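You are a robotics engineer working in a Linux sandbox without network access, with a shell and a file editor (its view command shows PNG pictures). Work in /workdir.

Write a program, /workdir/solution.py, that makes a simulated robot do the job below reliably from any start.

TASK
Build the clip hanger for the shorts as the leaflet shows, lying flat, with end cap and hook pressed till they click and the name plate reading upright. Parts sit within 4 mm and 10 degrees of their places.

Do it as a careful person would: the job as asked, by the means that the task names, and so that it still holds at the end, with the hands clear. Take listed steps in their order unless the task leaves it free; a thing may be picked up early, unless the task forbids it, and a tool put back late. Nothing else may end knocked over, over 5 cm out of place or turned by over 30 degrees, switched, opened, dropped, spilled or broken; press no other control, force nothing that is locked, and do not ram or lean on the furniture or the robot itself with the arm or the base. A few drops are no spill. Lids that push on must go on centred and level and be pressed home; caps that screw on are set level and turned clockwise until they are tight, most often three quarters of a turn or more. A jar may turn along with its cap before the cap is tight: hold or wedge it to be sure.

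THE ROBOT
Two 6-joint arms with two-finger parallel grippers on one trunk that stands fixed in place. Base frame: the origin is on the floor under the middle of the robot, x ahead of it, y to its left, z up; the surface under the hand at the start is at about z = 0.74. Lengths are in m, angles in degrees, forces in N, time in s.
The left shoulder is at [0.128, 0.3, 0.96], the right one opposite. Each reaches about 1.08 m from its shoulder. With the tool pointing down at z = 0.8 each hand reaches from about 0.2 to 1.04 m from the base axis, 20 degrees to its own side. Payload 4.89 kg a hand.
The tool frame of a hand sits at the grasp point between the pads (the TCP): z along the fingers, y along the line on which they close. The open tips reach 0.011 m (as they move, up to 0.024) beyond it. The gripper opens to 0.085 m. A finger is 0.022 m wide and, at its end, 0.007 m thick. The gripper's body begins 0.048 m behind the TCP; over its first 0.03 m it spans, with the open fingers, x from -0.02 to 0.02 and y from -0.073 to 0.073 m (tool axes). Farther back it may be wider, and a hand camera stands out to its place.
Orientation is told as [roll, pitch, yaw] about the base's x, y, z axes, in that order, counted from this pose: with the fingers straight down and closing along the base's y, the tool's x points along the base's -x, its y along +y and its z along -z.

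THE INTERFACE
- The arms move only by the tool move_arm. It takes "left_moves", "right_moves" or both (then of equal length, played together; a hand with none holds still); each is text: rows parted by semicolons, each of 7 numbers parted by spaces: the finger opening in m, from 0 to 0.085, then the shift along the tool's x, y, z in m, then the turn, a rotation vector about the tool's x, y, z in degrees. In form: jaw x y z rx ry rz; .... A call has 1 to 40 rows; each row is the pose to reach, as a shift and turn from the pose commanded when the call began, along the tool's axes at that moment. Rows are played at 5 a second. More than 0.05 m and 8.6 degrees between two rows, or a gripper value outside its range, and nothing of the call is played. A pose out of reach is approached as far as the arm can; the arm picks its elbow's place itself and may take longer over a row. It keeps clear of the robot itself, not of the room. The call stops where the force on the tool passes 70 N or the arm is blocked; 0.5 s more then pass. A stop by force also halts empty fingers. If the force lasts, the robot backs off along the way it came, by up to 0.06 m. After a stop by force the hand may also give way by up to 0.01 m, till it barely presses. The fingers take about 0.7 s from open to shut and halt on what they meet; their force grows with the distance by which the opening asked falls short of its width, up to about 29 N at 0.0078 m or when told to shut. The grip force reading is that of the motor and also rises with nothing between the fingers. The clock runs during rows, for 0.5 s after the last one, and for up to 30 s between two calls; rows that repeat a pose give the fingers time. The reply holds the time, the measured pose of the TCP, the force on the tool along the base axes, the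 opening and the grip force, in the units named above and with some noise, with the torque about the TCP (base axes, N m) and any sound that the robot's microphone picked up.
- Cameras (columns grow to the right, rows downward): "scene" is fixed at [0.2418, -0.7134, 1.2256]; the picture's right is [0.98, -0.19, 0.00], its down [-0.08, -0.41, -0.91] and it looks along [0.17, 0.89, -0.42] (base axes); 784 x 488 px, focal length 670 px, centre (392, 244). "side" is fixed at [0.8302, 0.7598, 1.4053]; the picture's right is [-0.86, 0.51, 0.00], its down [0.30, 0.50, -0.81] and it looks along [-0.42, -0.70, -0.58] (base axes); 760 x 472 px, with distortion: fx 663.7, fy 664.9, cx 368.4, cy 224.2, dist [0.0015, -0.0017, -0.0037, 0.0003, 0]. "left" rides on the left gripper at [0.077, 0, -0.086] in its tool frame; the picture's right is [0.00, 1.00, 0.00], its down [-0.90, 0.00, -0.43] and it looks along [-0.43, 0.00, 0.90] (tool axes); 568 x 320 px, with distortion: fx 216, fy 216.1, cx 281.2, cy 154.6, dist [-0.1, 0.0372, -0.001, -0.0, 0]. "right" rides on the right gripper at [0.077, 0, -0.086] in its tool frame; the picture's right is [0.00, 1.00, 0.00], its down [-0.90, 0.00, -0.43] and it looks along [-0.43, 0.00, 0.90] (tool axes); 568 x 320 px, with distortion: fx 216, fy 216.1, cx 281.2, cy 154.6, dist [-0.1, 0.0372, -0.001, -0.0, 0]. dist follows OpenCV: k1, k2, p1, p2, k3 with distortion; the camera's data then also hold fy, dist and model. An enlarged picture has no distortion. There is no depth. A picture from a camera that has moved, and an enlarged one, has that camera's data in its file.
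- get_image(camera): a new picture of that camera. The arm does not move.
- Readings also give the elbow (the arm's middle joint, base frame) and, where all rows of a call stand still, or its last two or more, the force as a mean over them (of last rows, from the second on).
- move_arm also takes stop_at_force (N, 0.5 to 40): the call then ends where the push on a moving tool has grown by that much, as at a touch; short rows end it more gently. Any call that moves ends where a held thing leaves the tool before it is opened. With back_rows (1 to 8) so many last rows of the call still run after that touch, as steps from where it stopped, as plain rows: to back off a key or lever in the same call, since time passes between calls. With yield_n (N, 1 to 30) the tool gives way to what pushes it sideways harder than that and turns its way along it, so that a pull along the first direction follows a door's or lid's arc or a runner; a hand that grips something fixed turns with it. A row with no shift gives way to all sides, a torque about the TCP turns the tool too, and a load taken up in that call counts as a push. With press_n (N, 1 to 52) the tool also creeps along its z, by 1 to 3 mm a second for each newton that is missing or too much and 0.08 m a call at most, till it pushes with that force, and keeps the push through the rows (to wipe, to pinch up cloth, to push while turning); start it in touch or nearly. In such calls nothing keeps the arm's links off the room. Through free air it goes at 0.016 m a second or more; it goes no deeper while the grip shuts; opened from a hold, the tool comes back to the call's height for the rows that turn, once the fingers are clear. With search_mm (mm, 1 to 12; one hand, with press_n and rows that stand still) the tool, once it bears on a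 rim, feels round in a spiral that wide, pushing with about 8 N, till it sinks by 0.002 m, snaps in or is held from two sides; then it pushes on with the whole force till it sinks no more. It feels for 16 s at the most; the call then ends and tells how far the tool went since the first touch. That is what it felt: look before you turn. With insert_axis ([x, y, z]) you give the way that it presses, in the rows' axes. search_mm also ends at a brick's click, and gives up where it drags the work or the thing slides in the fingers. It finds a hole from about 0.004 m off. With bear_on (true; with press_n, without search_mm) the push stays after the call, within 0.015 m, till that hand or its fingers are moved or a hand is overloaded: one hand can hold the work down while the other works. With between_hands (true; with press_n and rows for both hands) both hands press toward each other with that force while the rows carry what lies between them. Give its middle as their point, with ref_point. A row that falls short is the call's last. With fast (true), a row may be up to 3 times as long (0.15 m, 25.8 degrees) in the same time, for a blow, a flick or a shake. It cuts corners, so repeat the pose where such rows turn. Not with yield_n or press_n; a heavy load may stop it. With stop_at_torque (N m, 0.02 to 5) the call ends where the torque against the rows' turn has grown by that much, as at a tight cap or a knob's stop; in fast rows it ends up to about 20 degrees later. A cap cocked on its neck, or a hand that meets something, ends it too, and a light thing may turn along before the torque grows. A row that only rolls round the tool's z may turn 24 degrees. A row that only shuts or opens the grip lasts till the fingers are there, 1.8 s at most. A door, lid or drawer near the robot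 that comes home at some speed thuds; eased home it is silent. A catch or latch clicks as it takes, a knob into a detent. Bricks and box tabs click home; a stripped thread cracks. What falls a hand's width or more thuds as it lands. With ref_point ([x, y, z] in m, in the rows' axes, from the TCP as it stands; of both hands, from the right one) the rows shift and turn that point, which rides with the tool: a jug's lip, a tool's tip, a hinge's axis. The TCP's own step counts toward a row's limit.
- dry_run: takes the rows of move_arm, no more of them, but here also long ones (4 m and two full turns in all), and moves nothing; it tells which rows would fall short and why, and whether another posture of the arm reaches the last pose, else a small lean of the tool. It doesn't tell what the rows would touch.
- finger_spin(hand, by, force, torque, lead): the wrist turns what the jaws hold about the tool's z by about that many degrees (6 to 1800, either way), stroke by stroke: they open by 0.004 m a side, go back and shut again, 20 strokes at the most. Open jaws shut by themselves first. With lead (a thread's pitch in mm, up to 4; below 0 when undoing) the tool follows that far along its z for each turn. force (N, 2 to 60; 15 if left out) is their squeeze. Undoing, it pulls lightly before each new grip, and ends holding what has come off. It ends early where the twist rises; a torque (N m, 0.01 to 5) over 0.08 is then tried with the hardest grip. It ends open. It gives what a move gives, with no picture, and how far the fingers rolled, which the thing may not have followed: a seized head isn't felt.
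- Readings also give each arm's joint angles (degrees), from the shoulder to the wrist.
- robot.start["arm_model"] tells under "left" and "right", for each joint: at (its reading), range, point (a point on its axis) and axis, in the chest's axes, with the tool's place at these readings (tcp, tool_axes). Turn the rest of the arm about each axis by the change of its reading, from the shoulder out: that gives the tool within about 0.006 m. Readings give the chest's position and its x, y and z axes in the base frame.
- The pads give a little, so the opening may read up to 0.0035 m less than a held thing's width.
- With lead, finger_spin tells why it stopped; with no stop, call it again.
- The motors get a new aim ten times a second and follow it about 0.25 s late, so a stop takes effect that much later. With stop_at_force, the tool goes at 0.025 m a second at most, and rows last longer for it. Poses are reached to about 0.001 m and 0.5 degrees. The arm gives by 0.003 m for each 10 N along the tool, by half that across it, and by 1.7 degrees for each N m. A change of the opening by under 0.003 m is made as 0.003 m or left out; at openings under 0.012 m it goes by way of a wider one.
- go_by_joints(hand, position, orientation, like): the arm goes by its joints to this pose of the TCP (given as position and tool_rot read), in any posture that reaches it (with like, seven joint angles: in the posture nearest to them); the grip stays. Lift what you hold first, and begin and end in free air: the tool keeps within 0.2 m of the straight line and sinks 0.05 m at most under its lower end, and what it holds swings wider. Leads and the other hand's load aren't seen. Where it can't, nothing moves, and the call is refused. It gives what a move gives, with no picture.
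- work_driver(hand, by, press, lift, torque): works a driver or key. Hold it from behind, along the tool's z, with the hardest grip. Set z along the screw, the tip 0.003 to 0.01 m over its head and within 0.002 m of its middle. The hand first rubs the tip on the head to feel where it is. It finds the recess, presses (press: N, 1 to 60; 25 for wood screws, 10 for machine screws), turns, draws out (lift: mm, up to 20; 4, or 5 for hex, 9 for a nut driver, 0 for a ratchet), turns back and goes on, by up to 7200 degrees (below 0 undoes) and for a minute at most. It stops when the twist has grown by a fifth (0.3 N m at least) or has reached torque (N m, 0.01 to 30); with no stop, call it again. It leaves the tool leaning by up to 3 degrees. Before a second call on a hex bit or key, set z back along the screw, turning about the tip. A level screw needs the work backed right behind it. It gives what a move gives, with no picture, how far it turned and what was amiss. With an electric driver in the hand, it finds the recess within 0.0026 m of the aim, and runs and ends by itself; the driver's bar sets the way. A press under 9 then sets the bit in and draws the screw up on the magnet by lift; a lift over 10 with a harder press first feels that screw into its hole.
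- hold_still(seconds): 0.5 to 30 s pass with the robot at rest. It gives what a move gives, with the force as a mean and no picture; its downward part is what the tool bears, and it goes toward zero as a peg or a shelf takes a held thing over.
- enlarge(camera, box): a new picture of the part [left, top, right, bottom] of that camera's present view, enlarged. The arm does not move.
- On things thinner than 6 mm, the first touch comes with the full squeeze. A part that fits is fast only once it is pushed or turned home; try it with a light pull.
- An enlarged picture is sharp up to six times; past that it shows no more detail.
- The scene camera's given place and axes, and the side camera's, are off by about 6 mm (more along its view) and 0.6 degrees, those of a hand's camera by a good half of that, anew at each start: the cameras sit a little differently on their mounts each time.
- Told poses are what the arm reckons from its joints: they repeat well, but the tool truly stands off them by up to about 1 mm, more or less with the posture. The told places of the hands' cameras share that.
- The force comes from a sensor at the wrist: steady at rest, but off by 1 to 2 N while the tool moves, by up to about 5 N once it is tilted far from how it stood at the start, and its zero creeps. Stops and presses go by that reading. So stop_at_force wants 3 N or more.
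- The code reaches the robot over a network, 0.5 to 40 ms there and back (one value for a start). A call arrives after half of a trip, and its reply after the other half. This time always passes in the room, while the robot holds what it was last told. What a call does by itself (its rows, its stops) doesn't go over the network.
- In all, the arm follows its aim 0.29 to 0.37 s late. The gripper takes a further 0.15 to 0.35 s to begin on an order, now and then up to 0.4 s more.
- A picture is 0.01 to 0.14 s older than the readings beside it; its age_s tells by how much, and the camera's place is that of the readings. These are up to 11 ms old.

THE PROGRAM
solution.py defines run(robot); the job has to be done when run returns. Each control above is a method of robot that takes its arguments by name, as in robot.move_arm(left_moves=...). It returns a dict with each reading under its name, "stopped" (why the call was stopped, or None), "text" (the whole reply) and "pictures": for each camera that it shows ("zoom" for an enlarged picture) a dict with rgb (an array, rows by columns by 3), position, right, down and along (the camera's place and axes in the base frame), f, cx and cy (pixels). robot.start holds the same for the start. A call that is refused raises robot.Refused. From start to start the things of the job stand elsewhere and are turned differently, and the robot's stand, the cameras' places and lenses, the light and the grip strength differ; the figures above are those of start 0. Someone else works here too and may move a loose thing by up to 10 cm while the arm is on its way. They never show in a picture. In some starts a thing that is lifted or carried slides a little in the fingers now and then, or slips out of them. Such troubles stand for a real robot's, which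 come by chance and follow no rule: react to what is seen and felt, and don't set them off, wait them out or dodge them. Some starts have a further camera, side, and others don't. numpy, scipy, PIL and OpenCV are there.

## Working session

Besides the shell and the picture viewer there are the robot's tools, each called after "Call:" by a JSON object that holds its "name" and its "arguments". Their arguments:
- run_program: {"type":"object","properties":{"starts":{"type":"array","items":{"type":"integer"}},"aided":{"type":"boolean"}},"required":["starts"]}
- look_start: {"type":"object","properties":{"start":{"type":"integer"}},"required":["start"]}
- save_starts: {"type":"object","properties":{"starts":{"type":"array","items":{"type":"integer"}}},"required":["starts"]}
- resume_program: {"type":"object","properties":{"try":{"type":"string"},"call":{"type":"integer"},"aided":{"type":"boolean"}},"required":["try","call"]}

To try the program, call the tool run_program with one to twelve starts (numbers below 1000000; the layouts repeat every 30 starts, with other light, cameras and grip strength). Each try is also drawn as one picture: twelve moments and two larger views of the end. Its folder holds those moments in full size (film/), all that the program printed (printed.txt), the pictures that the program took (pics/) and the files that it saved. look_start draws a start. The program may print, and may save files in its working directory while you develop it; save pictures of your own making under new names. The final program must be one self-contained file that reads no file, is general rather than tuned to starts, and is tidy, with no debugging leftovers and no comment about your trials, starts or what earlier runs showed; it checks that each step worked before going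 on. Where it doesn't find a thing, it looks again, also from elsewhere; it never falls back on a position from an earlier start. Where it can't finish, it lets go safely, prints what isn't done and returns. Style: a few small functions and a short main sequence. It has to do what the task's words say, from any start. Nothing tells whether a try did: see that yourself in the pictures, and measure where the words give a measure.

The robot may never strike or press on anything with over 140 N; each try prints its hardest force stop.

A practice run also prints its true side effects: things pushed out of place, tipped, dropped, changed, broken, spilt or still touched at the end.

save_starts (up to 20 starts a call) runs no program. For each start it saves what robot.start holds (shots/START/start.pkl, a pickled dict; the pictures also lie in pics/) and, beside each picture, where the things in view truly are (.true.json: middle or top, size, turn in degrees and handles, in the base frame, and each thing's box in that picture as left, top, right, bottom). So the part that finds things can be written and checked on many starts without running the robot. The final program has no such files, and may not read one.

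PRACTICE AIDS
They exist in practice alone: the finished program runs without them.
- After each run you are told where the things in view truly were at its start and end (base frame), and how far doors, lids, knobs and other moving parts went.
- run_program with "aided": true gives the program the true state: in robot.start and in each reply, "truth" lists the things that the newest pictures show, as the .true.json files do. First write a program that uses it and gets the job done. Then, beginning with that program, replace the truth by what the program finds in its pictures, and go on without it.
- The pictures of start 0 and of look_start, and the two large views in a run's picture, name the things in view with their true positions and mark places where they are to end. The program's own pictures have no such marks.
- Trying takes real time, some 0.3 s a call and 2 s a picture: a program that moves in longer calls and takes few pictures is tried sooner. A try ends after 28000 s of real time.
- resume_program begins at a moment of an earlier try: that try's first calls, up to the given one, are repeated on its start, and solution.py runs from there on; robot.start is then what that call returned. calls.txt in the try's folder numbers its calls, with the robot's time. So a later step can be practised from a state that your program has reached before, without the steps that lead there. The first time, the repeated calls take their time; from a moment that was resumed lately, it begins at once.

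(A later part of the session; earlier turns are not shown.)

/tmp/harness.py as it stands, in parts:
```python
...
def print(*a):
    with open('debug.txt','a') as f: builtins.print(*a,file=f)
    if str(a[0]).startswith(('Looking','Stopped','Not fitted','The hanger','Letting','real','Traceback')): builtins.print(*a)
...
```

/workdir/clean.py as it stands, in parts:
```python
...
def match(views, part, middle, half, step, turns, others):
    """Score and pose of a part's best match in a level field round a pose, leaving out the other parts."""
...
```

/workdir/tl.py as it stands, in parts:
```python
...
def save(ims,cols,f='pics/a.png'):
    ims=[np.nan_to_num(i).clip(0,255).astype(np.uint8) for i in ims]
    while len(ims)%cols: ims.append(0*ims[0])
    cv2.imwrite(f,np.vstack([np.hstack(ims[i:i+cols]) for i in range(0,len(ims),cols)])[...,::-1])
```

```bash
cd /workdir && tail -22 runs/053_start391/debug.txt | cut -c1-260; echo; grep -n -v "^   survey" runs/053_start418/debug.txt | cut -c1-230 | sed -n '/press_cap/,$p' | head -90
```

```text
      t655 left [608.8 -21.9 748.9   0.2   4.   -0. ] err [ 0.08  0.21  0.01 -0.13  0.1   0.21] F [0.6 0.3 0.3] T [-0.07  0.08  0.  ] w 4.9  
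      t658 left [576.8 -22.1 748.9   0.2   4.   -0. ] err [ 0.23 -0.01 -0.19  0.37  0.    0.07] F [ 0.5  0.1 -0.2] T [-0.02  0.06 -0.02] w 4.9  
      t660 left [573.8 -22.1 748.9   0.2   4.   -0. ] err [-0.1  -0.16 -0.31  0.37  0.1   0.17] F [ 0.9  0.  -0.1] T [-0.02  0.13 -0.01] w 4.9  
      t661 left [571.8 -22.1 748.9   0.2   4.   -0. ] err [ 0.04  0.35 -0.3   0.27  0.    0.18] F [ 2.6  0.  -0.2] T [ 0.01  0.02 -0.05] w 4.9  
      t662 left [569.8 -22.1 748.9   0.2   4.   -0. ] err [ 1.38 -0.24  0.39  0.27 -0.2   0.18] F [ 5.   0.3 -1. ] T [ 0.04  0.01 -0.09] w 4.9  
      t664 left [567.8 -22.1 748.9   0.2   4.   -0. ] err [ 1.8   0.16  0.72  0.37 -0.3   0.17] F [ 8.5  0.1 -0.9] T [ 0.02 -0.01 -0.06] w 4.9  
      t665 left [565.8 -22.1 748.9   0.2   4.   -0. ] err [ 3.17  0.07  1.01  0.27 -0.5   0.18] F [10.8  0.4 -1.4] T [ 0.04 -0.1  -0.07] w 4.9  
      t666 left [563.8 -22.1 748.9   0.2   4.   -0. ] err [ 4.2   0.23  1.18  0.37 -0.6   0.07] F [12.8  1.  -1.3] T [-0.01 -0.09 -0.06] w 4.9  
      t667 left [561.8 -22.1 748.9   0.2   4.   -0. ] err [ 5.14  0.13  1.74  0.37 -0.8   0.07] F [15.9  0.6 -1.3] T [-0.02 -0.15 -0.04] w 4.9  
      t668 left [559.8 -22.1 748.9   0.2   4.   -0. ] err [ 5.83  0.04  1.78  0.37 -1.    0.07] F [18.1  1.  -1.7] T [-0.02 -0.19 -0.03] w 4.9  
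      t669 left [557.8 -22.1 748.9   0.2   4.   -0. ] err [ 6.43  0.14  2.32  0.37 -1.1   0.07] F [18.8 -0.1 -2.5] T [ 0.01 -0.37 -0.05] w 4.9 snap 
      t672 left [569.8 -22.1 748.9   0.2   4.   -0. ] err [ 0.23 -0.28  0.21  0.07 -0.3   0.1 ] F [ 2.4  1.5 -1. ] T [-0.04 -0.09 -0.09] w 4.9  
set_in name plate t=677/675
  find frame (right) pic 70 sc 0.92 ag 1.00 [488.7 -21.2 754.1   0.4  -0.   -0. ] 0.86 | true [489. -22. 754.] yaw -90.0 tilt 90 z [746. 762.] | seat err 
  find name plate (right) pic 71 sc 0.78 ag 0.81 [ 502.3 -372.7  746.1  -97.9    0.     0. ] 0.92 | true [ 502. -373.  750.] yaw -98.0 tilt 10 z [740. 760.] | seat err 
      t695 right [ 502.3 -372.7  746.1  -97.9    0.     0. ] err [ 0.21  0.1  -0.53  0.05  0.2  -0.3 ] F [ 0.9 -0.7  0.7] T [0.04 0.1  0.01] w 24.4  
      t696 right [ 502.3 -372.7  746.1  -97.9    0.     0. ] err [ 0.28  0.21 -0.53  0.05 -0.2  -0.  ] F [ 1.2 -0.3  0.1] T [0.03 0.16 0.01] w 14.8  
      t706 right [509.7 -21.3 764.1 -89.6  -0.    0. ] err [ 0.21  0.31 -0.3   0.06 -0.3   0.2 ] F [ 1.1 -0.1  0.2] T [0.02 0.17 0.  ] w 14.8  
      t707 right [509.7 -21.3 762.1 -89.6  -0.    0. ] err [ 0.01  0.11  0.7   0.06 -0.3   0.2 ] F [0.6 0.1 0.3] T [0.   0.09 0.  ] w 14.8  
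  find name plate (right) pic 72 sc 0.80 ag 0.83 [509.9 -20.5 763.1 -89.4   0.    0. ] 1.00 | true [510. -21. 765.] yaw -89.0 tilt 7 z [757. 774.] | seat err [-0.6  0.2  0.1]
The hanger is built.
real 1378 moves 260 pics 73

111:press_cap end cap t=514/510
112:  find frame (left) pic 61 sc 0.92 ag 1.00 [ 440.6 -120.1  753.8    0.1   -0.     0. ] 0.94 | true [ 440. -120.  754.] yaw -90.0 tilt 90 z [746. 762.] | seat err 
113:  find end cap (left) pic 62 sc 0.95 ag 0.68 [529.3 231.8 746.6  80.1   0.    0. ] 0.73 | true [528. 229. 750.] yaw 1.0 tilt 70 z [737. 762.] | seat err 
114:      t528 left [530.  235.8 741.8  80.1   0.    0. ] err [-0.14 -0.21  0.37 -0.17 -0.   -0.  ] F [-0.5 -0.5 -0.2] T [ 0.07 -0.08  0.02] w 25.6  
115:      t530 left [530.  235.8 741.8  80.1   0.    0. ] err [-0.14 -0.21  0.47 -0.17 -0.   -0.  ] F [-0.7 -0.6 -0.2] T [ 0.08 -0.1   0.03] w 15.6  
116:      t538 right [ 400.8 -313.1  784.5   90.1   -0.    -0. ] err [-0.08  0.15 -0.17  0.13  0.   -0.1 ] F [0.1 0.2 0.1] T [-0.02  0.03  0.01] w 0.0  
117:      t541 right [ 400.8 -313.1  748.3   90.1   -0.    -0. ] err [ 0.02  0.15 -0.43  0.13  0.   -0.1 ] F [ 0.4 -0.4 -0.1] T [0.05 0.06 0.  ] w 0.0  
118:      t543 right [ 400.8 -303.1  748.3   90.1   -0.    -0. ] err [ 0.12 -0.36 -0.53  0.13  0.   -0.1 ] F [ 0.3 -0.9 -0.3] T [0.13 0.04 0.  ] w 0.0  
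119:      t546 left [400.3  63.2 749.5  90.1  -0.   -0. ] err [ 0.   -0.58  0.1   0.13 -0.1   0.  ] F [-0.8 -0.6 -1. ] T [ 0.07 -0.11  0.03] w 15.6  
120:      t549 left [400.3  51.2 749.5  90.1  -0.   -0. ] err [ 7.4   0.83  0.3   0.13 -0.1   0.  ] F [-1.1  1.1 -0.4] T [ 0.05 -0.14 -0.01] w 15.6  stopped in row 4 (left hand): the force on the tool changed by as much
121:      t552 left [401.8  51.2 749.5  90.1  -0.   -0. ] err [5.26 0.23 0.9  0.13 0.   0.  ] F [-0.5 -0.4  0.5] T [ 0.07 -0.12  0.  ] w 15.6  stopped in row 4 (left hand): the force on the tool changed by as much
122:      t555 left [400.3  51.2 748.   90.1  -0.   -0. ] err [ 6.9   0.53  0.1   0.13 -0.1   0.  ] F [-0.6  0.3 -0.3] T [ 0.14 -0.1   0.01] w 15.6  stopped in row 3 (left hand): the force on the tool changed by as much
123:      t559 left [400.3  51.2 751.   90.1  -0.   -0. ] err [ 0.2  -0.5   1.3   0.13 -0.1  -0.1 ] F [-0.2  1.2  2. ] T [ 0.05 -0.11  0.03] w 15.6  
124:      t560 left [400.3  48.2 751.   90.1  -0.   -0. ] err [ 1.48 -1.14  1.6   0.13 -0.3  -0.2 ] F [0.3 6.5 4.6] T [ 0.09 -0.1   0.02] w 15.6  
125:      t561 left [400.3  46.2 751.   90.1  -0.   -0. ] err [ 3.27 -1.2   1.6   0.23 -0.5  -0.1 ] F [-0.8  9.9  5.5] T [ 0.19 -0.07  0.01] w 15.6  
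126:      t562 left [400.3  44.2 751.   90.1  -0.   -0. ] err [ 3.95 -0.84  1.5   0.23 -0.7  -0.2 ] F [ 0.1 14.   5.8] T [ 0.2  -0.1   0.03] w 15.6  
127:      t563 left [400.3  42.2 751.   90.1  -0.   -0. ] err [ 5.14 -0.6   1.5   0.23 -0.9  -0.1 ] F [-0.3 17.4  6.4] T [ 0.25 -0.11  0.  ] w 15.6  
128:      t564 left [400.4  40.2 751.   90.1  -0.   -0. ] err [ 6.12 -0.49  1.5   0.23 -1.1  -0.1 ] F [-0.3 20.7  7.6] T [ 0.41 -0.09  0.  ] w 15.6  
129:      t566 left [400.4  38.2 751.   90.1  -0.   -0. ] err [ 7.5  -0.39  1.51  0.23 -1.3  -0.1 ] F [ 0.7 23.3  7.3] T [ 0.4  -0.08 -0.01] w 15.6  
130:      t567 left [400.4  36.2 751.   90.1  -0.   -0. ] err [ 8.05 -0.15  1.81  0.23 -1.4   0.  ] F [-0.5 27.   9.1] T [ 0.42 -0.06  0.  ] w 15.6  
131:      t568 left [400.4  34.2 751.   90.1  -0.   -0. ] err [ 7.75 -0.39  1.71  0.23 -1.4  -0.1 ] F [-1.1 26.2  9.9] T [ 0.43 -0.1  -0.01] w 15.6  
132:      t569 left [400.4  32.2 751.   90.1  -0.   -0. ] err [ 7.5  -0.89  2.11  0.23 -1.3  -0.1 ] F [-0.2 22.3  7. ] T [ 0.25 -0.18 -0.01] w 15.2  
133:      t570 left [400.4  30.2 751.   90.1  -0.   -0. ] err [ 5.44 -0.44  0.1   0.23 -0.9   0.  ] F [-1.7 16.3  3. ] T [ 0.29 -0.2   0.03] w 13.6  
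134:      t571 left [400.4  28.2 751.   90.1  -0.   -0. ] err [ 6.92 -0.38 -0.1   0.33 -1.1  -0.1 ] F [-1.1 22.6  5.5] T [ 0.37 -0.26  0.03] w 13.6  
135:      t572 left [400.4  26.2 751.   90.1  -0.   -0. ] err [ 8.1  -0.14 -0.39  0.33 -1.3   0.  ] F [-0.7 24.9  3.9] T [ 0.5  -0.14  0.05] w 13.6  
136:      t573 left [400.4  24.2 751.   90.1  -0.   -0. ] err [ 9.05  0.07 -0.29  0.43 -1.4   0.  ] F [-0.3 27.7  4.3] T [ 0.51 -0.12  0.04] w 13.6  
137:      t574 left [400.4  22.2 751.   90.1  -0.   -0. ] err [10.29  0.41 -0.29  0.43 -1.5   0.1 ] F [-0.7 32.1  5.2] T [ 0.48 -0.1   0.04] w 13.6  
138:      t580 left [400.3  63.2 749.5  90.1  -0.   -0. ] err [ 0.4   0.12 -0.4   0.13 -0.1   0.  ] F [-1.2 -0.7 -0.4] T [ 0.09 -0.16  0.  ] w 13.6  
139:Looking again: the part did not click
140:      t591 left [530.1 235.7 750.   80.    0.    0. ] err [-0.89 -0.48 -0.27 -0.12  0.1  -0.  ] F [-0.4 -0.5  0. ] T [ 0.04 -0.06  0.01] w 13.6  
141:      t592 left [530.1 235.7 741.5  80.    0.    0. ] err [-0.11 -0.39 -0.27 -0.12  0.1  -0.1 ] F [-0.9 -0.5 -0.6] T [ 0.06 -0.14  0.01] w 13.6  
142:survey  t=584/599
148:  find frame (right) pic 69 sc 0.95 ag 1.00 [ 437.7 -123.6  752.5    0.3   -0.    -0. ] 0.86 | true [ 439. -124.  754.] yaw -90.0 tilt 90 z [746. 762.] | seat err 
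149:press_cap end cap t=632/611
150:  find frame (left) pic 70 sc 0.92 ag 1.00 [ 438.8 -123.5  753.8    0.5   -0.     0. ] 0.91 | true [ 439. -124.  754.] yaw -90.0 tilt 90 z [746. 762.] | seat err 
151:  find end cap (left) pic 71 sc 0.91 ag 0.59 [527.  238.8 746.6 -99.9  -0.    0. ] 0.84 | true [526. 239. 747.] yaw -10.0 tilt 90 z [737. 757.] | seat err 
152:      t651 left [526.3 234.8 741.8 -99.9  -0.    0. ] err [-0.03  0.   -0.03  0.27  0.2   0.2 ] F [-0.8 -0.4 -0.8] T [ 0.04 -0.13  0.01] w 25.6  
153:      t652 left [526.3 234.8 741.8 -99.9  -0.    0. ] err [ 0.07  0.04 -0.03 -0.23 -0.3   0.1 ] F [-0.9 -0.4 -0.5] T [ 0.05 -0.12  0.  ] w 15.6  
154:      t664 right [ 400.5 -316.9  784.5   90.5   -0.    -0. ] err [-0.11 -0.27  0.03 -0.    0.2   0.1 ] F [0.8 0.1 0.1] T [0.   0.12 0.  ] w 0.0  
155:      t666 right [ 400.5 -316.9  748.3   90.5   -0.    -0. ] err [-0.31 -0.17  0.27 -0.    0.2   0.1 ] F [ 0.7  0.3 -0.2] T [-0.04  0.12  0.01] w 0.0  
156:      t668 right [ 400.4 -306.9  748.3   90.5   -0.    -0. ] err [-0.71 -0.45  0.27 -0.    0.2   0.1 ] F [ 0.6 -0.5  0.3] T [ 0.08  0.07 -0.01] w 0.0  
157:      t672 left [397.2  59.7 749.   90.5  -0.   -0. ] err [-0.23 -0.42  6.2  -0.    0.1   0.2 ] F [-0.5 -0.2  0.4] T [-0.03 -0.1   0.01] w 13.6  stopped in row 9 (left hand): the force on the tool changed by as much
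158:Looking again: the left hand did not get where it should: stopped in row 9 (left hand): the force on the tool changed by as much as was asked; the commanded pose now lies on the row's line, as far along as the tool got
159:      t687 left [526.3 234.8 749.8 -99.9  -0.1   0. ] err [ 0.24  0.14 -0.42 -0.26 -0.01 -0.03] F [-0.6 -0.4 -0.6] T [ 0.03 -0.1   0.01] w 13.6  
160:      t688 left [526.3 234.8 741.3 -99.9  -0.1   0. ] err [ 0.32  0.36  7.77 -0.26 -0.01 -0.03] F [-0.1 -0.5  0.4] T [ 0.04 -0.07  0.01] w 13.6  stopped in row 2 (left hand): the force on the tool changed by as much
161:survey  t=677/695
167:  find frame (right) pic 78 sc 0.96 ag 1.00 [ 437.8 -123.9  752.5    0.3   -0.    -0. ] 0.84 | true [ 439. -124.  754.] yaw -90.0 tilt 90 z [746. 762.] | seat err 
168:press_cap end cap t=727/708
169:  find frame (left) pic 79 sc 0.93 ag 1.00 [ 438.7 -123.5  753.8    0.5   -0.     0. ] 0.96 | true [ 439. -124.  754.] yaw -90.0 tilt 90 z [746. 762.] | seat err 
170:  find end cap (left) pic 80 sc 0.90 ag 0.59 [522.8 241.7 746.6 -96.7  -0.    0. ] 0.84 | true [522. 241. 747.] yaw -7.0 tilt 90 z [737. 757.] | seat err 
171:      t747 left [522.3 237.8 741.8 -96.7  -0.    0. ] err [-0.18  0.34  0.37  0.21  0.   -0.1 ] F [-0.7 -0.4 -0.5] T [ 0.05 -0.12 -0.02] w 25.2  
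172:      t748 left [522.3 237.8 741.8 -96.7  -0.    0. ] err [-0.18  0.34  0.37  0.21  0.   -0.1 ] F [-1.  -0.5 -0.3] T [ 0.06 -0.16 -0.02] w 15.2  
173:      t760 right [ 400.5 -316.9  784.5   90.5   -0.    -0. ] err [-0.1  -0.14  0.13 -0.21 -0.1   0.  ] F [1.  0.  0.5] T [-0.01  0.16 -0.01] w 0.0  
174:      t762 right [ 400.5 -316.9  748.3   90.5   -0.    -0. ] err [ 0.2  -0.14  0.47 -0.21 -0.1   0.  ] F [ 0.6 -0.1  0. ] T [0.01 0.11 0.02] w 0.0  
175:      t764 right [ 400.4 -306.9  748.3   90.5   -0.    -0. ] err [ 0.5  -0.23 -0.03  0.29 -0.1   0.  ] F [ 1.7 -0.2  0.1] T [ 0.03  0.23 -0.01] w 0.0  
176:      t768 left [397.1  59.4 749.4  90.5  -0.   -0. ] err [ 0.11  0.19 -0.2  -0.01  0.1  -0.3 ] F [-1.1 -0.7 -0.4] T [ 0.08 -0.16  0.  ] w 15.2  
177:      t770 left [397.2  47.4 749.4  90.5  -0.   -0. ] err [-0.09  0.1   0.1  -0.01  0.1  -0.3 ] F [-1.3 -0.1 -1.3] T [ 0.01 -0.17 -0.01] w 15.2  
178:      t771 left [397.3  44.4 749.4  90.5  -0.   -0. ] err [ 0.43  0.03 -0.3  -0.01 -0.2   0.2 ] F [-1.5 -1.  -0.9] T [ 0.14 -0.22 -0.01] w 15.2  
179:      t772 left [397.3  42.4 749.4  90.5  -0.   -0. ] err [ 0.64  0.15 -0.4  -0.01 -0.2   0.2 ] F [-1.4 -0.6 -1.1] T [ 0.09 -0.21  0.  ] w 15.2  
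180:      t774 left [397.3  40.4 749.4  90.5  -0.   -0. ] err [ 0.98  0.16 -0.7  -0.01 -0.3   0.2 ] F [-0.5  2.4 -0.9] T [ 0.12 -0.1   0.  ] w 15.2  
181:      t775 left [397.3  38.4 749.4  90.5  -0.   -0. ] err [ 2.56  0.27 -0.8  -0.01 -0.5   0.2 ] F [-0.6  5.3 -0.7] T [ 0.1  -0.07  0.01] w 15.2  
182:      t776 left [397.3  36.4 749.4  90.5  -0.   -0. ] err [ 3.6   0.38 -0.7   0.09 -0.6   0.2 ] F [-0.5  7.6 -0.9] T [ 0.14 -0.06  0.  ] w 15.2  
183:      t777 left [397.3  34.4 749.4  90.5  -0.   -0. ] err [ 3.84  0.04 -0.8   0.09 -0.7   0.3 ] F [-0.9  9.4 -0.9] T [ 0.15 -0.13  0.02] w 15.2 snap 
184:      t779 left [397.3  40.4 749.4  90.5  -0.   -0. ] err [ 0.08 -0.03 -0.2   0.09 -0.3   0.2 ] F [-0.7  0.4 -1.8] T [ 0.11 -0.11  0.01] w 15.2  
185:set_in cube t=784/782
186:  find frame (right) pic 81 sc 0.94 ag 1.00 [ 438.3 -125.6  752.5    0.4   -0.    -0. ] 0.85 | true [ 439. -126.  754.] yaw -90.0 tilt 90 z [746. 762.] | seat err 
187:  find cube (right) pic 82 sc 0.95 ag 1.00 [ 482.3 -362.2  752.5   90.3    0.    -0. ] 1.00 | true [ 483. -363.  754.] yaw -90.0 tilt 90 z [746. 762.] | seat err 
188:      t805 right [ 486.8 -362.2  747.5    0.3   -0.    -0. ] err [-0.12 -0.31  0.03 -0.1   0.3  -0.2 ] F [ 0.6 -0.4  0.6] T [0.07 0.11 0.  ] w 26.4  
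189:      t807 right [ 486.8 -362.2  747.5    0.3   -0.    -0. ] err [ 0.08 -0.22  0.03 -0.1  -0.4   0.  ] F [ 0.4 -0.4  0.3] T [0.07 0.08 0.01] w 16.0  
190:      t814 right [ 502.4 -125.1  754.5    0.4   -0.    -0. ] err [-0.15 -0.29 -0.    0.15  0.1  -0.1 ] F [ 0.7 -0.4  0.2] T [0.06 0.11 0.01] w 16.0  
191:      t816 right [ 502.4 -125.1  747.     0.4   -0.    -0. ] err [-0.15 -0.39  0.3   0.15  0.1  -0.1 ] F [ 1.2 -0.3  0.6] T [0.04 0.2  0.01] w 16.0  
192:  find cube (right) pic 84 sc 0.96 ag 1.00 [ 498.  -124.6  752.5   90.7   -0.    -0. ] 1.00 | true [ 499. -124.  754.] yaw -89.0 tilt 90 z [746. 762.] | seat err [0.2 0.4 0.3]
193:press_hook hook t=825/788
194:  find frame (left) pic 86 sc 0.92 ag 1.00 [ 439.  -126.   753.8    0.6   -0.     0. ] 0.94 | true [ 439. -126.  754.] yaw -90.0 tilt 90 z [746. 762.] | seat err 
195:  find cube (left) pic 87 sc 0.92 ag 1.00 [ 499.1 -124.7  753.8   90.8   -0.     0. ] 1.00 | true [ 499. -124.  754.] yaw -89.0 tilt 90 z [746. 762.] | seat err [0.5 0.7 0.3]
196:  find hook (left) pic 89 sc 0.82 ag 1.00 [534.  120.1 755.8   0.2   0.    0. ] 0.87 [533.9 120.1 756.1   0.1   0.3   0.5] 0.87 | true [535. 120. 756.] yaw -90.0 tilt 90 z [751. 761.] | seat err 
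197:      t850 left [526.2 120.1 751.3   0.2   4.    0. ] err [ 0.47 -0.01 -0.25  0.05 -0.2  -0.  ] F [-1.1 -0.7 -0.4] T [ 0.1  -0.15  0.  ] w 21.6  
198:      t851 left [526.2 120.1 751.3   0.2   4.    0. ] err [ 0.47  0.03 -0.25  0.05 -0.2   0.1 ] F [-1.  -0.5 -0.1] T [ 0.08 -0.14  0.01] w 4.8  
199:      t861 right [ 433.  -126.   752.6    0.6  -35.     0. ] err [-0.26  0.11  0.74  0.02  0.2   0.11] F [ 0.5 -1.8 -1.7] T [ 0.24 -0.05  0.11] w 34.8  
200:      t862 right [ 437.5 -126.   752.6    0.6  -35.     0. ] err [-0.28  0.17  0.88  0.02  0.2   0.11] F [ 0.7 -1.2 -2.3] T [ 0.17 -0.08  0.07] w 34.8  
201:      t866 left [ 558.7 -124.8  749.1    0.6    4.     0. ] err [-0.41 -0.17  0.07  0.13 -0.1   0.19] F [-1.1 -0.8  0. ] T [ 0.1  -0.15  0.  ] w 4.8  
202:      t870 left [ 526.7 -125.1  749.1    0.6    4.     0. ] err [ 1.02  0.54 -0.02 -0.37  0.1  -0.27] F [-0.6 -1.6 -0.2] T [ 0.17 -0.1   0.01] w 4.8  
203:      t871 left [ 523.7 -125.1  749.1    0.6    4.     0. ] err [ 0.59 -0.18 -0.35 -0.37  0.2  -0.17] F [-0.7 -1.2 -0.4] T [ 0.18 -0.11 -0.02] w 4.8  
204:      t872 left [ 521.7 -125.1  749.1    0.6    4.     0. ] err [ 0.25  0.34 -0.48 -0.37  0.1  -0.17] F [ 0.7 -0.4 -0.3] T [ 0.09 -0.06 -0.01] w 4.8  
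205:      t873 left [ 519.7 -125.2  749.1    0.6    4.     0. ] err [ 0.9   0.15 -0.03 -0.27 -0.1  -0.18] F [ 2.9  0.1 -0.4] T [ 0.1  -0.16  0.02] w 4.8  
206:      t875 left [ 517.7 -125.2  749.1    0.6    4.     0. ] err [ 2.31  0.54  0.46 -0.17 -0.2   0.01] F [ 6.3 -0.2 -1.9] T [ 0.08 -0.19  0.04] w 4.8  
207:      t876 left [ 515.7 -125.2  749.1    0.6    4.     0. ] err [ 3.44  0.25  0.74 -0.17 -0.3   0.01] F [ 9.4  0.1 -2.2] T [ 0.1  -0.22  0.01] w 4.8  
208:      t877 left [ 513.7 -125.2  749.1    0.6    4.     0. ] err [ 4.39  0.22  1.2  -0.17 -0.5  -0.09] F [11.7 -1.  -2.8] T [ 0.11 -0.36  0.03] w 4.8  
209:      t878 left [ 511.7 -125.2  749.1    0.6    4.     0. ] err [ 5.73  0.02  1.19 -0.17 -0.6  -0.09] F [13.6  0.  -2.5] T [ 0.1  -0.37  0.02] w 4.8  
210:      t880 left [ 509.7 -125.3  749.1    0.6    4.     0. ] err [ 6.36  0.04  1.43 -0.17 -0.7  -0.09] F [16.5  0.3 -3.3] T [ 0.1  -0.41  0.  ] w 4.8  
```

```bash
cd /workdir && grep -n -v "^   survey" runs/053_start390/debug.txt | cut -c1-230 | sed -n 1,41p; echo; grep -h "find name plate.*seat err \[" runs/0[345]*/debug.txt | grep -o "tilt [0-9]*" | sort | uniq -c; ls runs/053_start390/film
```

```text
1:left mount [0.08, -0.62, 1.6, 0.11, -0.07, -0.21] mat [432.0, 82.0, 745.05, 0.16, 0.0, 0.0]
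2:right mount [-0.43, 0.13, 6.18, -0.27, -0.03, -0.11] mat [432.0, 82.0, 746.41, -0.02, 0.0, 0.0]
3:survey  t=45/29
13:  find name plate (right) pic 19 sc 0.78 ag 0.83 [ 577.  -214.9  752.4  148.7    0.    -0. ] 1.00 | true [ 577. -215.  752.] yaw 149.0 tilt 0 z [746. 758.] | seat err 
14:      t100 right [ 577.  -214.9  749.4  148.7    0.    -0. ] err [ 0.43  0.21  0.09  0.14 -0.    0.1 ] F [ 0.8 -0.1  0.2] T [0.   0.12 0.03] w 25.2  
15:      t102 right [ 577.  -214.9  749.4  148.7    0.    -0. ] err [ 0.48  0.08  0.09  0.14 -0.    0.  ] F [0.6 0.  0.2] T [0.01 0.09 0.03] w 14.8  
16:      t118 right [ 548.7 -311.1  743.  -146.1    0.     0. ] err [-0.07  0.39  0.9  -0.17  0.2   0.  ] F [ 0.3 -0.2  1. ] T [0.   0.05 0.04] w 14.8  stopped in row 16 (right hand): the force on the tool changed by as mu
17:PLACED name plate off [ 549.1 -310.8  746.4 -146.1    0.     0. ]
18:  find right clip (right) pic 20 sc 0.66 ag 0.87 [225.5 -74.9 754.4 -93.9   0.    0. ] 0.96 | true [226. -75. 754.] yaw 176.0 tilt 0 z [746. 762.] | seat err 
19:      t136 right [225.5 -74.9 754.4 176.1  35.   -0. ] err [ 0.14  0.23  0.11  0.08 -0.1   0.05] F [-0.3 -0.7  0.6] T [0.19 0.08 0.09] w 68.4  
20:      t137 right [225.5 -74.9 754.4 176.1  35.   -0. ] err [ 0.16  0.24  0.25  0.08 -0.1   0.05] F [-0.1 -0.5  0.6] T [0.16 0.1  0.07] w 58.0  
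21:      t150 right [ 298.9 -408.8  748.   -42.9   35.    -0. ] err [-0.27  0.14  0.57  0.07  0.   -0.05] F [ 0.3 -0.6  2.1] T [-0.14 -0.08  0.02] w 58.0  stopped in row 15 (right hand): the force on the tool changed by as mu
22:PLACED right clip near [ 298.7 -408.6  748.4   47.1    0.     0. ]
23:  find left clip (left) pic 21 sc 0.98 ag 0.73 [373.2 287.5 753.  -72.3  -0.    0. ] 0.98 | true [373. 288. 754.] yaw -163.0 tilt 0 z [746. 762.] | seat err 
24:      t164 left [373.2 287.5 753.  -72.3  35.    0. ] err [ 0.03  0.05 -0.08  0.06  0.1   0.26] F [-0.3  0.  -0.8] T [ 0.08 -0.02  0.01] w 31.7  
25:      t166 left [373.2 287.5 753.  -72.3  35.    0. ] err [ 0.14  0.05 -0.12 -0.1  -0.3  -0.03] F [-0.2 -0.4 -0.8] T [ 0.1  -0.01  0.  ] w 22.1  
26:      t173 left [247.6 335.9 752.4 -78.3  35.    0. ] err [ 0.29  0.4   1.12 -0.17 -0.1  -0.18] F [-0.2  0.6 -0.9] T [ 0.   -0.03  0.  ] w 22.1  stopped in row 15 (left hand): the force on the tool changed by as muc
27:PLACED left clip near [247.6 336.  753.  -78.3   0.    0. ]
28:survey  t=155/179
38:  find frame (right) pic 28 sc 0.86 ag 1.00 [439.6  80.4 754.4   0.   -0.   -0. ] 0.93 | true [440.  80. 754.] yaw -90.0 tilt 90 z [746. 762.] | seat err 
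39:set_in sleeve t=221/191
40:  find frame (right) pic 29 sc 0.86 ag 1.00 [439.5  80.2 754.4   0.   -0.   -0. ] 0.93 | true [440.  80. 754.] yaw -90.0 tilt 90 z [746. 762.] | seat err 
41:  find sleeve (right) pic 30 sc 0.94 ag 1.00 [316.6 110.1 754.4  90.    0.   -0. ] 1.00 | true [317. 110. 754.] yaw 171.0 tilt 90 z [746. 762.] | seat err 
42:      t232 right [316.6 110.1 749.4  90.    0.   -0. ] err [ 0.16  0.32  0.29 -0.12  0.1   0.3 ] F [ 0.  -0.7  0. ] T [ 0.1  -0.01  0.02] w 26.5  
43:      t234 right [316.6 110.1 749.4  90.    0.   -0. ] err [ 0.16  0.32  0.49 -0.12  0.1   0.3 ] F [ 0.  -0.7  0.1] T [ 0.12 -0.01  0.01] w 15.1  
44:      t240 right [399.5  80.3 756.9  90.    0.   -0. ] err [ 0.07 -0.07  0.3  -0.11  0.3  -0.1 ] F [ 0.2 -0.3 -0.1] T [0.06 0.04 0.02] w 15.1  
45:      t242 right [399.5  80.3 749.4  90.    0.   -0. ] err [ 0.21 -0.07  0.7  -0.11  0.2  -0.1 ] F [ 0.  -0.8  0.1] T [0.13 0.01 0.04] w 15.1  stopped in row 4 (right hand): the force on the tool changed by as muc
46:  find sleeve (right) pic 31 sc 0.94 ag 1.00 [399.4  80.5 754.4  90.    0.   -0. ] 1.00 | true [400.  80. 754.] yaw 171.0 tilt 90 z [746. 762.] | seat err [ 0.4  0.1 -0. ]
47:set_in right clip t=248/191
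48:  find frame (right) pic 32 sc 0.86 ag 1.00 [439.9  79.9 754.4  -0.   -0.   -0. ] 0.96 | true [440.  80. 754.] yaw -90.0 tilt 90 z [746. 762.] | seat err 
49:  find right clip (right) pic 33 sc 0.87 ag 0.84 [ 299.  -408.3  748.4   47.5   -0.     0. ] 0.92 | true [ 299. -409.  748.] yaw -43.0 tilt 0 z [740. 756.] | seat err 
50:lay_aside right clip t=255/191
51:  find right clip (right) pic 34 sc 0.87 ag 0.83 [ 299.1 -408.5  748.4   47.4   -0.     0. ] 0.91 | true [ 299. -409.  748.] yaw -43.0 tilt 0 z [740. 756.] | seat err 
52:      t266 right [ 299.1 -408.5  748.4   47.4   35.     0. ] err [ 0.19 -0.06  0.12 -0.01 -0.2   0.11] F [-0.7 -0.3 -0.9] T [-0.16 -0.12  0.05] w 32.0  
53:      t268 right [ 299.1 -408.5  748.4   47.4   35.     0. ] err [ 0.19 -0.06  0.12 -0.01 -0.2   0.11] F [-0.6 -0.2 -1. ] T [-0.17 -0.12  0.04] w 22.1  
54:      t276 right [ 511.9 -217.8  753.9   90.    35.     0. ] err [-0.18 -0.17  0.94  0.25  0.1   0.03] F [-1.2 -0.5 -1.5] T [-0.12 -0.17  0.11] w 22.1  stopped in row 15 (right hand): the force on the tool changed by as mu
55:  find right clip (right) pic 35 sc 0.97 ag 0.83 [ 512.1 -217.8  754.4   90.     0.     0. ] 0.97 | true [ 512. -218.  754.] yaw 0.0 tilt 0 z [746. 762.] | seat err 
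56:      t290 right [ 512.1 -234.8  749.4   90.     0.     0. ] err [ 0.23  0.33 -0.51  0.08 -0.   -0.  ] F [ 0.6 -0.5  0.2] T [0.07 0.08 0.03] w 31.7  
57:      t292 right [ 512.1 -234.8  749.4   90.     0.     0. ] err [ 0.23  0.33 -0.41  0.08 -0.   -0.  ] F [0.4 0.  0.1] T [0.01 0.06 0.03] w 22.1  
58:      t298 right [373.1 -43.1 756.   -0.   -0.   -0. ] err [ 0.88 -0.67 29.    0.12 -0.1   0.  ] F [ 0.  -0.3  0. ] T [0.03 0.   0.02] w 22.1  stopped in row 2 (right hand): the force on the tool changed by as muc
59:      t302 right [372.3 -43.1 756.   -0.   -0.   -0. ] err [-0.32  0.13 27.8   0.12 -0.1   0.  ] F [ 0.2 -0.6  0.1] T [0.01 0.01 0.02] w 22.1  stopped in row 3 (right hand): the force on the tool changed by as muc

    185 tilt 0
      1 tilt 7
00_0s.png
01_39s.png
02_67s.png
03_119s.png
04_173s.png
05_264s.png
06_326s.png
07_472s.png
08_647s.png
09_856s.png
10_950s.png
11_1107s.png
```

View /workdir/runs/053_start390/film.png

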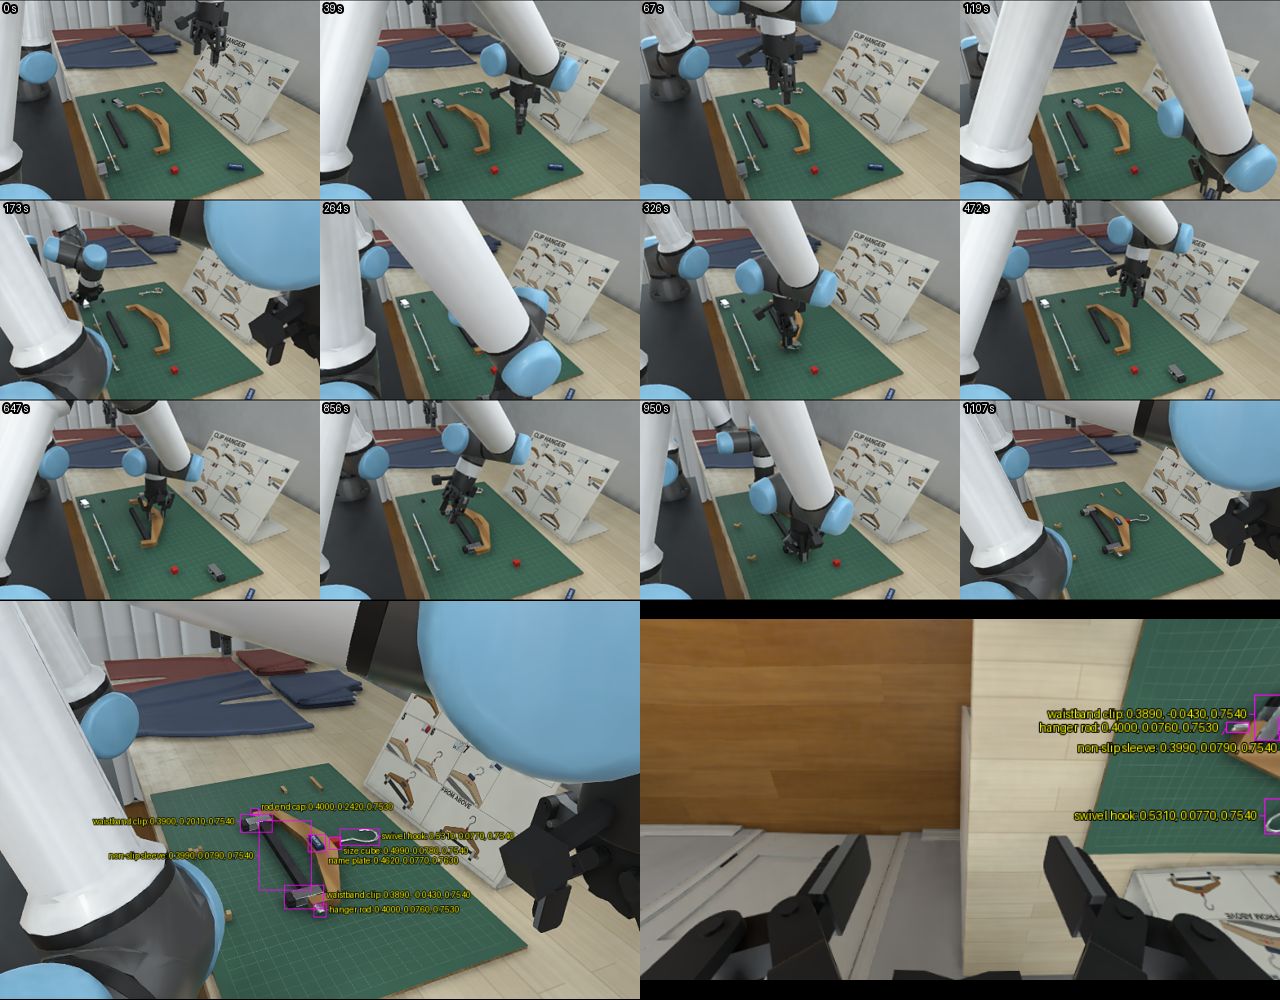

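```bash
cd /workdir && python3 -c "
from PIL import Image
im=Image.open('runs/053_start390/film/06_326s.png'); print(im.size)
w,h=im.size
im.crop((int(w*0.38),int(h*0.42),int(w*0.72),int(h*0.85))).resize((1064,840),Image.LANCZOS).save('/tmp/z.png')"
```

```text
(640, 400)
```

View /tmp/z.png

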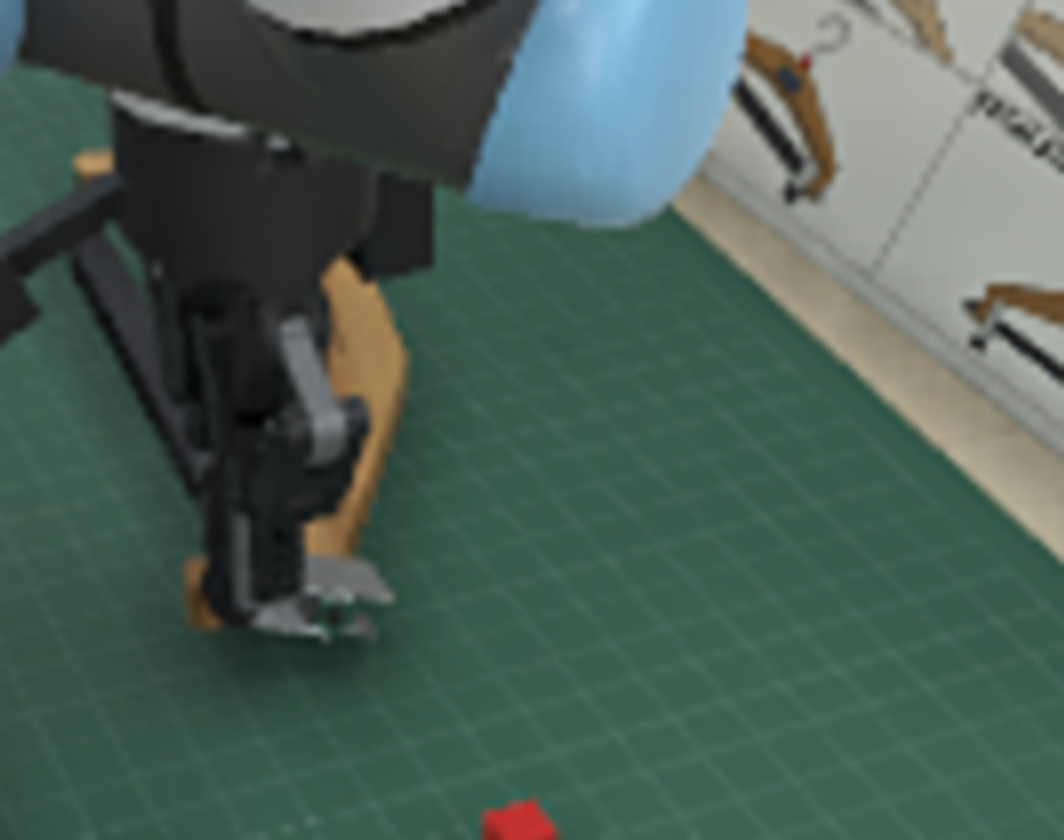

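```bash
cd /workdir && python3 - <<'E'
import glob,re,numpy as np
n=0;ev=[]
for f in sorted(glob.glob('runs/0[345]*_start*/debug.txt')):
    cur=None;k=0
    for line in open(f):
        if re.match(r'(set_in|thread|press_|lay_aside|survey)',line):
            if line.startswith('set_in'): cur=line.split(' t=')[0][7:]; k=0
            elif line.startswith('lay_aside') and cur and cur in line: k=-3
            else: cur=None
            continue
        m=re.match(r'\s+t\d+ (\w+) \[([^\]]*)\] err \[([^\]]*)\]',line)
        if m and cur and 'clip' in cur:
            k+=1
            if k==3:
                n+=1; e=float(m.group(3).split()[2])
                if e>1.5: ev.append((f.split('/')[1],cur,m.group(1),e))
print(n,len(ev))
for e in ev: print(e)
E
```

```text
486 50
('030_start61', 'right clip', 'right', 9.7)
('030_start79', 'left clip', 'left', 8.7)
('032_start96', 'right clip', 'right', 8.4)
('033_start123', 'right clip', 'right', 8.2)
('033_start134', 'right clip', 'right', 8.9)
('033_start137', 'left clip', 'left', 8.8)
('035_start151', 'left clip', 'left', 8.7)
('035_start154', 'left clip', 'left', 8.1)
('035_start157', 'left clip', 'left', 8.8)
('035_start159', 'right clip', 'right', 8.1)
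('037_start183', 'left clip', 'left', 8.4)
('038_start217', 'left clip', 'left', 18.9)
('038_start217', 'left clip', 'left', 8.6)
('038_start217', 'left clip', 'left', 8.2)
('038_start220', 'left clip', 'left', 14.6)
('038_start220', 'left clip', 'left', 8.3)
('038_start222', 'left clip', 'left', 7.6)
('038_start222', 'left clip', 'left', 8.1)
('038_start222', 'left clip', 'left', 7.9)
('038_start224', 'right clip', 'right', 8.6)
('038_start224', 'left clip', 'left', 7.0)
('042_start215', 'left clip', 'left', 12.5)
('042_start216', 'right clip', 'right', 3.6)
('042_start216', 'right clip', 'right', 21.2)
('042_start216', 'right clip', 'right', 11.2)
('042_start216', 'right clip', 'right', 8.6)
('042_start216', 'left clip', 'left', 8.2)
('042_start229', 'right clip', 'right', 9.0)
('043_start210', 'left clip', 'left', 7.6)
('043_start214', 'right clip', 'right', 8.6)
('043_start220', 'right clip', 'right', 29.8)
('043_start225', 'left clip', 'left', 8.9)
('043_start225', 'left clip', 'left', 8.6)
('043_start225', 'right clip', 'right', 8.5)
('043_start225', 'right clip', 'right', 8.5)
('044_start242', 'right clip', 'right', 8.5)
('045_start270', 'left clip', 'left', 7.9)
('045_start271', 'left clip', 'left', 9.0)
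('046_start301', 'left clip', 'left', 8.5)
('046_start309', 'left clip', 'left', 8.0)
('046_start345', 'right clip', 'right', 9.0)
('047_start331', 'right clip', 'right', 9.9)
('047_start339', 'left clip', 'left', 8.3)
('048_start376', 'left clip', 'left', 8.5)
('052_start399', 'right clip', 'right', 8.7)
('052_start418', 'right clip', 'right', 29.0)
('053_start390', 'right clip', 'right', 29.0)
('053_start390', 'right clip', 'right', 29.6)
('053_start397', 'right clip', 'right', 8.5)
('053_start416', 'right clip', 'right', 5.6)
```

```bash
cd /workdir && for r in 052_start418 043_start220; do echo == $r; n=$(grep -n -E "right \[.*\] err \[[^]]* 29\.[0-9]* +[-0-9. ]*\]" runs/$r/debug.txt | head -1 | cut -d: -f1); sed -n "$((n-9)),$((n+3))p" runs/$r/debug.txt | cut -c1-200; done
```

```text
== 052_start418
  find right clip (right) pic 29 sc 0.98 ag 0.77 [ 257.  -414.2  753.   112.5   -0.    -0. ] 0.97 | true [ 257. -415.  754.] yaw 23.0 tilt 0 z [746. 762.] | seat err 
lay_aside right clip t=220/167
  find right clip (right) pic 30 sc 0.98 ag 0.78 [ 256.9 -414.3  753.   112.5   -0.    -0. ] 0.97 | true [ 257. -415.  754.] yaw 23.0 tilt 0 z [746. 762.] | seat err 
      t231 right [ 256.9 -414.3  753.   -67.5   35.     0. ] err [ 0.33 -0.09  0.11  0.05 -0.1  -0.13] F [-1.1  1.   1.1] T [-0.24 -0.15 -0.03] w 32.0  
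      t233 right [ 256.9 -414.3  753.   -67.5   35.     0. ] err [ 0.33 -0.09  0.11  0.05 -0.1  -0.13] F [-1.1  1.   1.1] T [-0.24 -0.15 -0.03] w 22.0  
      t241 right [ 472.  -412.3  752.4  -90.    35.    -0. ] err [ 0.14  0.21  0.49 -0.08  0.    0.16] F [-1.5  0.   0.5] T [-0.05 -0.18 -0.12] w 22.0  stopped in row 15 (right hand): the force on the
  find right clip (right) pic 31 sc 0.98 ag 0.85 [ 472.1 -412.3  753.    89.6   -0.    -0. ] 0.97 | true [ 473. -413.  754.] yaw 0.0 tilt 0 z [746. 762.] | seat err 
      t255 right [ 472.  -429.3  748.    89.6   -0.    -0. ] err [ 0.41 -0.33  0.28 -0.04  0.1   0.1 ] F [-0.2  0.1  0. ] T [-0.03 -0.03  0.01] w 32.0  
      t257 right [ 472.  -429.3  748.    89.6   -0.    -0. ] err [ 0.41 -0.23  0.28 -0.04  0.1   0.1 ] F [ 0.  -0.1  0. ] T [0.01 0.01 0.01] w 22.0  
      t264 right [ 372.7 -242.9  755.3   -0.    -0.    -0. ] err [-0.33 -0.07 29.    0.04  0.    0.3 ] F [ 0.2 -0.3 -0.3] T [-0.03  0.04 -0.01] w 22.0  stopped in row 2 (right hand): the force on the 
      t267 right [ 371.9 -242.9  755.3   -0.    -0.    -0. ] err [ 0.96 -0.07 26.4   0.04 -0.2  -0.4 ] F [-0.2  0.2 -0.7] T [-0.02 -0.02  0.  ] w 22.0  stopped in row 4 (right hand): the force on the 
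      t270 right [ 372.7 -243.7  755.3   -0.    -0.    -0. ] err [-1.01  0.36 22.4   0.04  0.2  -0.1 ] F [-0.1  0.1 -0.1] T [-0.02 -0.01  0.  ] w 22.0  stopped in row 4 (right hand): the force on the 
      t274 right [ 372.7 -242.1  755.3   -0.    -0.    -0. ] err [ 0.17 -0.33 17.7   0.04  0.    0.4 ] F [-0.1  0.3 -0.5] T [-0.05 -0.01 -0.01] w 22.0  stopped in row 4 (right hand): the force on the 
== 043_start220
  find right clip (right) pic 36 sc 0.44 ag 0.24 TIPPED [373.  -57.5 752.9 -90.4  -0.    0. ] 0.46 | true [376. -59. 757.] yaw 97.0 tilt 90 z [746. 768.] | seat err 
lay_aside right clip t=220/177
  find right clip (right) pic 37 sc 0.44 ag 0.22 TIPPED [378.2 -57.7 752.9 -90.7   0.   -0. ] 0.45 | true [376. -59. 757.] yaw 97.0 tilt 90 z [746. 768.] | seat err 
      t227 right [378.2 -57.7 754.9  -0.7 -35.    0. ] err [0.62 0.55 0.2  0.05 0.1  0.04] F [-0.2 -1.   0.9] T [0.07 0.03 0.13] w 68.3  
      t229 right [378.2 -57.7 754.9  -0.7 -35.    0. ] err [0.54 0.45 0.26 0.05 0.1  0.04] F [-0.6 -0.1  0.9] T [-0.02 -0.03  0.06] w 58.1  
      t237 right [376.2 -57.8 754.9   0.   35.    0. ] err [ 0.18  0.25  0.16 -0.33  0.    0.23] F [0.9 1.  1.1] T [-0.11  0.04  0.02] w 58.1  
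  find right clip (right) pic 38 sc 0.97 ag 0.77 [380.4 -57.6 752.9 -89.9  -0.    0. ] 0.97 | true [380. -58. 754.] yaw 0.0 tilt 180 z [746. 762.] | seat err 
      t249 right [380.3 -40.6 747.9 -89.9  -0.    0. ] err [ 0.04  0.26 -0.29  0.    0.2  -0.  ] F [ 0.1 -0.2  0.7] T [0.02 0.01 0.  ] w 31.7  
      t250 right [380.3 -40.6 747.9 -89.9  -0.    0. ] err [ 0.04  0.26 -0.29  0.    0.2  -0.  ] F [ 0.3 -0.1  0.6] T [0.   0.05 0.  ] w 22.1  
      t258 right [ 422.9 -143.   754.6    0.    -0.    -0. ] err [-0.61 -0.08 29.8   0.19 -0.1  -0.2 ] F [0.7 0.  0.2] T [ 0.    0.09 -0.01] w 22.1  stopped in row 3 (right hand): the force on the too
      t261 right [ 422.1 -143.   754.6    0.    -0.    -0. ] err [ 0.31  0.33 28.5  -0.21  0.1   0.3 ] F [-0.1 -0.3  0.5] T [ 0.03 -0.01  0.  ] w 22.1  stopped in row 3 (right hand): the force on the 
      t264 right [ 422.9 -143.8  754.6    0.    -0.    -0. ] err [-0.19 -0.32 30.6  -0.21  0.1   0.2 ] F [ 0.3 -0.2 -0.3] T [0.02 0.02 0.01] w 22.1  stopped in row 3 (right hand): the force on the too
      t268 right [ 422.9 -142.2  754.6    0.    -0.    -0. ] err [-0.17 -0.17 26.3   0.29 -0.2  -0.4 ] F [-0.1 -0.7  0.8] T [ 0.09 -0.02  0.  ] w 22.1  stopped in row 4 (right hand): the force on the 
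```

```bash
cd /workdir && awk 'NR>1' runs/053_start390/calls.txt | cut -c1-120 | grep -n -E " (27[6-9]|28[0-9]|29[0-9])\.[0-9]" | head -40; head -3 runs/053_start390/calls.txt | cut -c1-200; cat src/t_play.py
```

```text
276:277 276.5 s move_arm
277:278 278.1 s move_arm
278:279 279.4 s move_arm
279:280 283.2 s move_arm
280:281 283.3 s enlarge
281:282 283.8 s dry_run
282:283 287.3 s move_arm
283:284 289.8 s move_arm
284:285 291.6 s move_arm
285:286 292.8 s move_arm
286:287 296.5 s move_arm
287:288 297.5 s move_arm
288:289 298.5 s move_arm
289:290 299.6 s move_arm
1 0.1 s dry_run
2 1.9 s move_arm
3 4.0 s move_arm

import pickle
def run(robot):
    L,R=Arm(robot,'left'),Arm(robot,'right')
    L.stand_by()
    R.follow=lambda c,s: setattr(R,'pose',c)
    base=pose(520,-130,790)
    R.reach(base,rest=2)
    rng=np.random.default_rng(0); out=[]
    cmds=[(0,0,0)]*2+[(0.1*k,0,0) for k in (1,2,3,4,3,2,1,0)]+[(0,0.1*k,0) for k in (1,2,3,2,1,0)]+[(0,0,-1),(0,0,-2),(0.1,0,-3),(0.5,0,-4),(-0.5,0,-5),(0,0.5,-6),(0,-0.5,-7)]
    for c in cmds:
        g=pose(*c)@base
        R.move(g,rest=2)
        v=R.picture(at(pose(470,-130,746),lifted(box(-25,25,-45,45))))
        out.append((c,numbers(inverse(base)@R.measured()),v.rgb,v.told,v.focal,v.centre))
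    pickle.dump(out,open('play.pkl','wb'))
    log=[]
    for k in range(14):
        goal=pose(520+rng.uniform(-60,60),-130+rng.uniform(-40,40),790,rng.choice([0,90]))
        R.move(pose(z=8)@goal,rest=1); R.move(goal,rest=1)
        errs=[]; cmd=goal
        for it in range(5):
            e=(R.measured()-goal)[:3,3]; errs.append(e)
            cmd=pose(*-e*[1,1,0]*(1 if k%2 else 0.5))@cmd; R.move(cmd,rest=1)
        log.append(errs)
    pickle.dump(log,open('conv.pkl','wb'))
```

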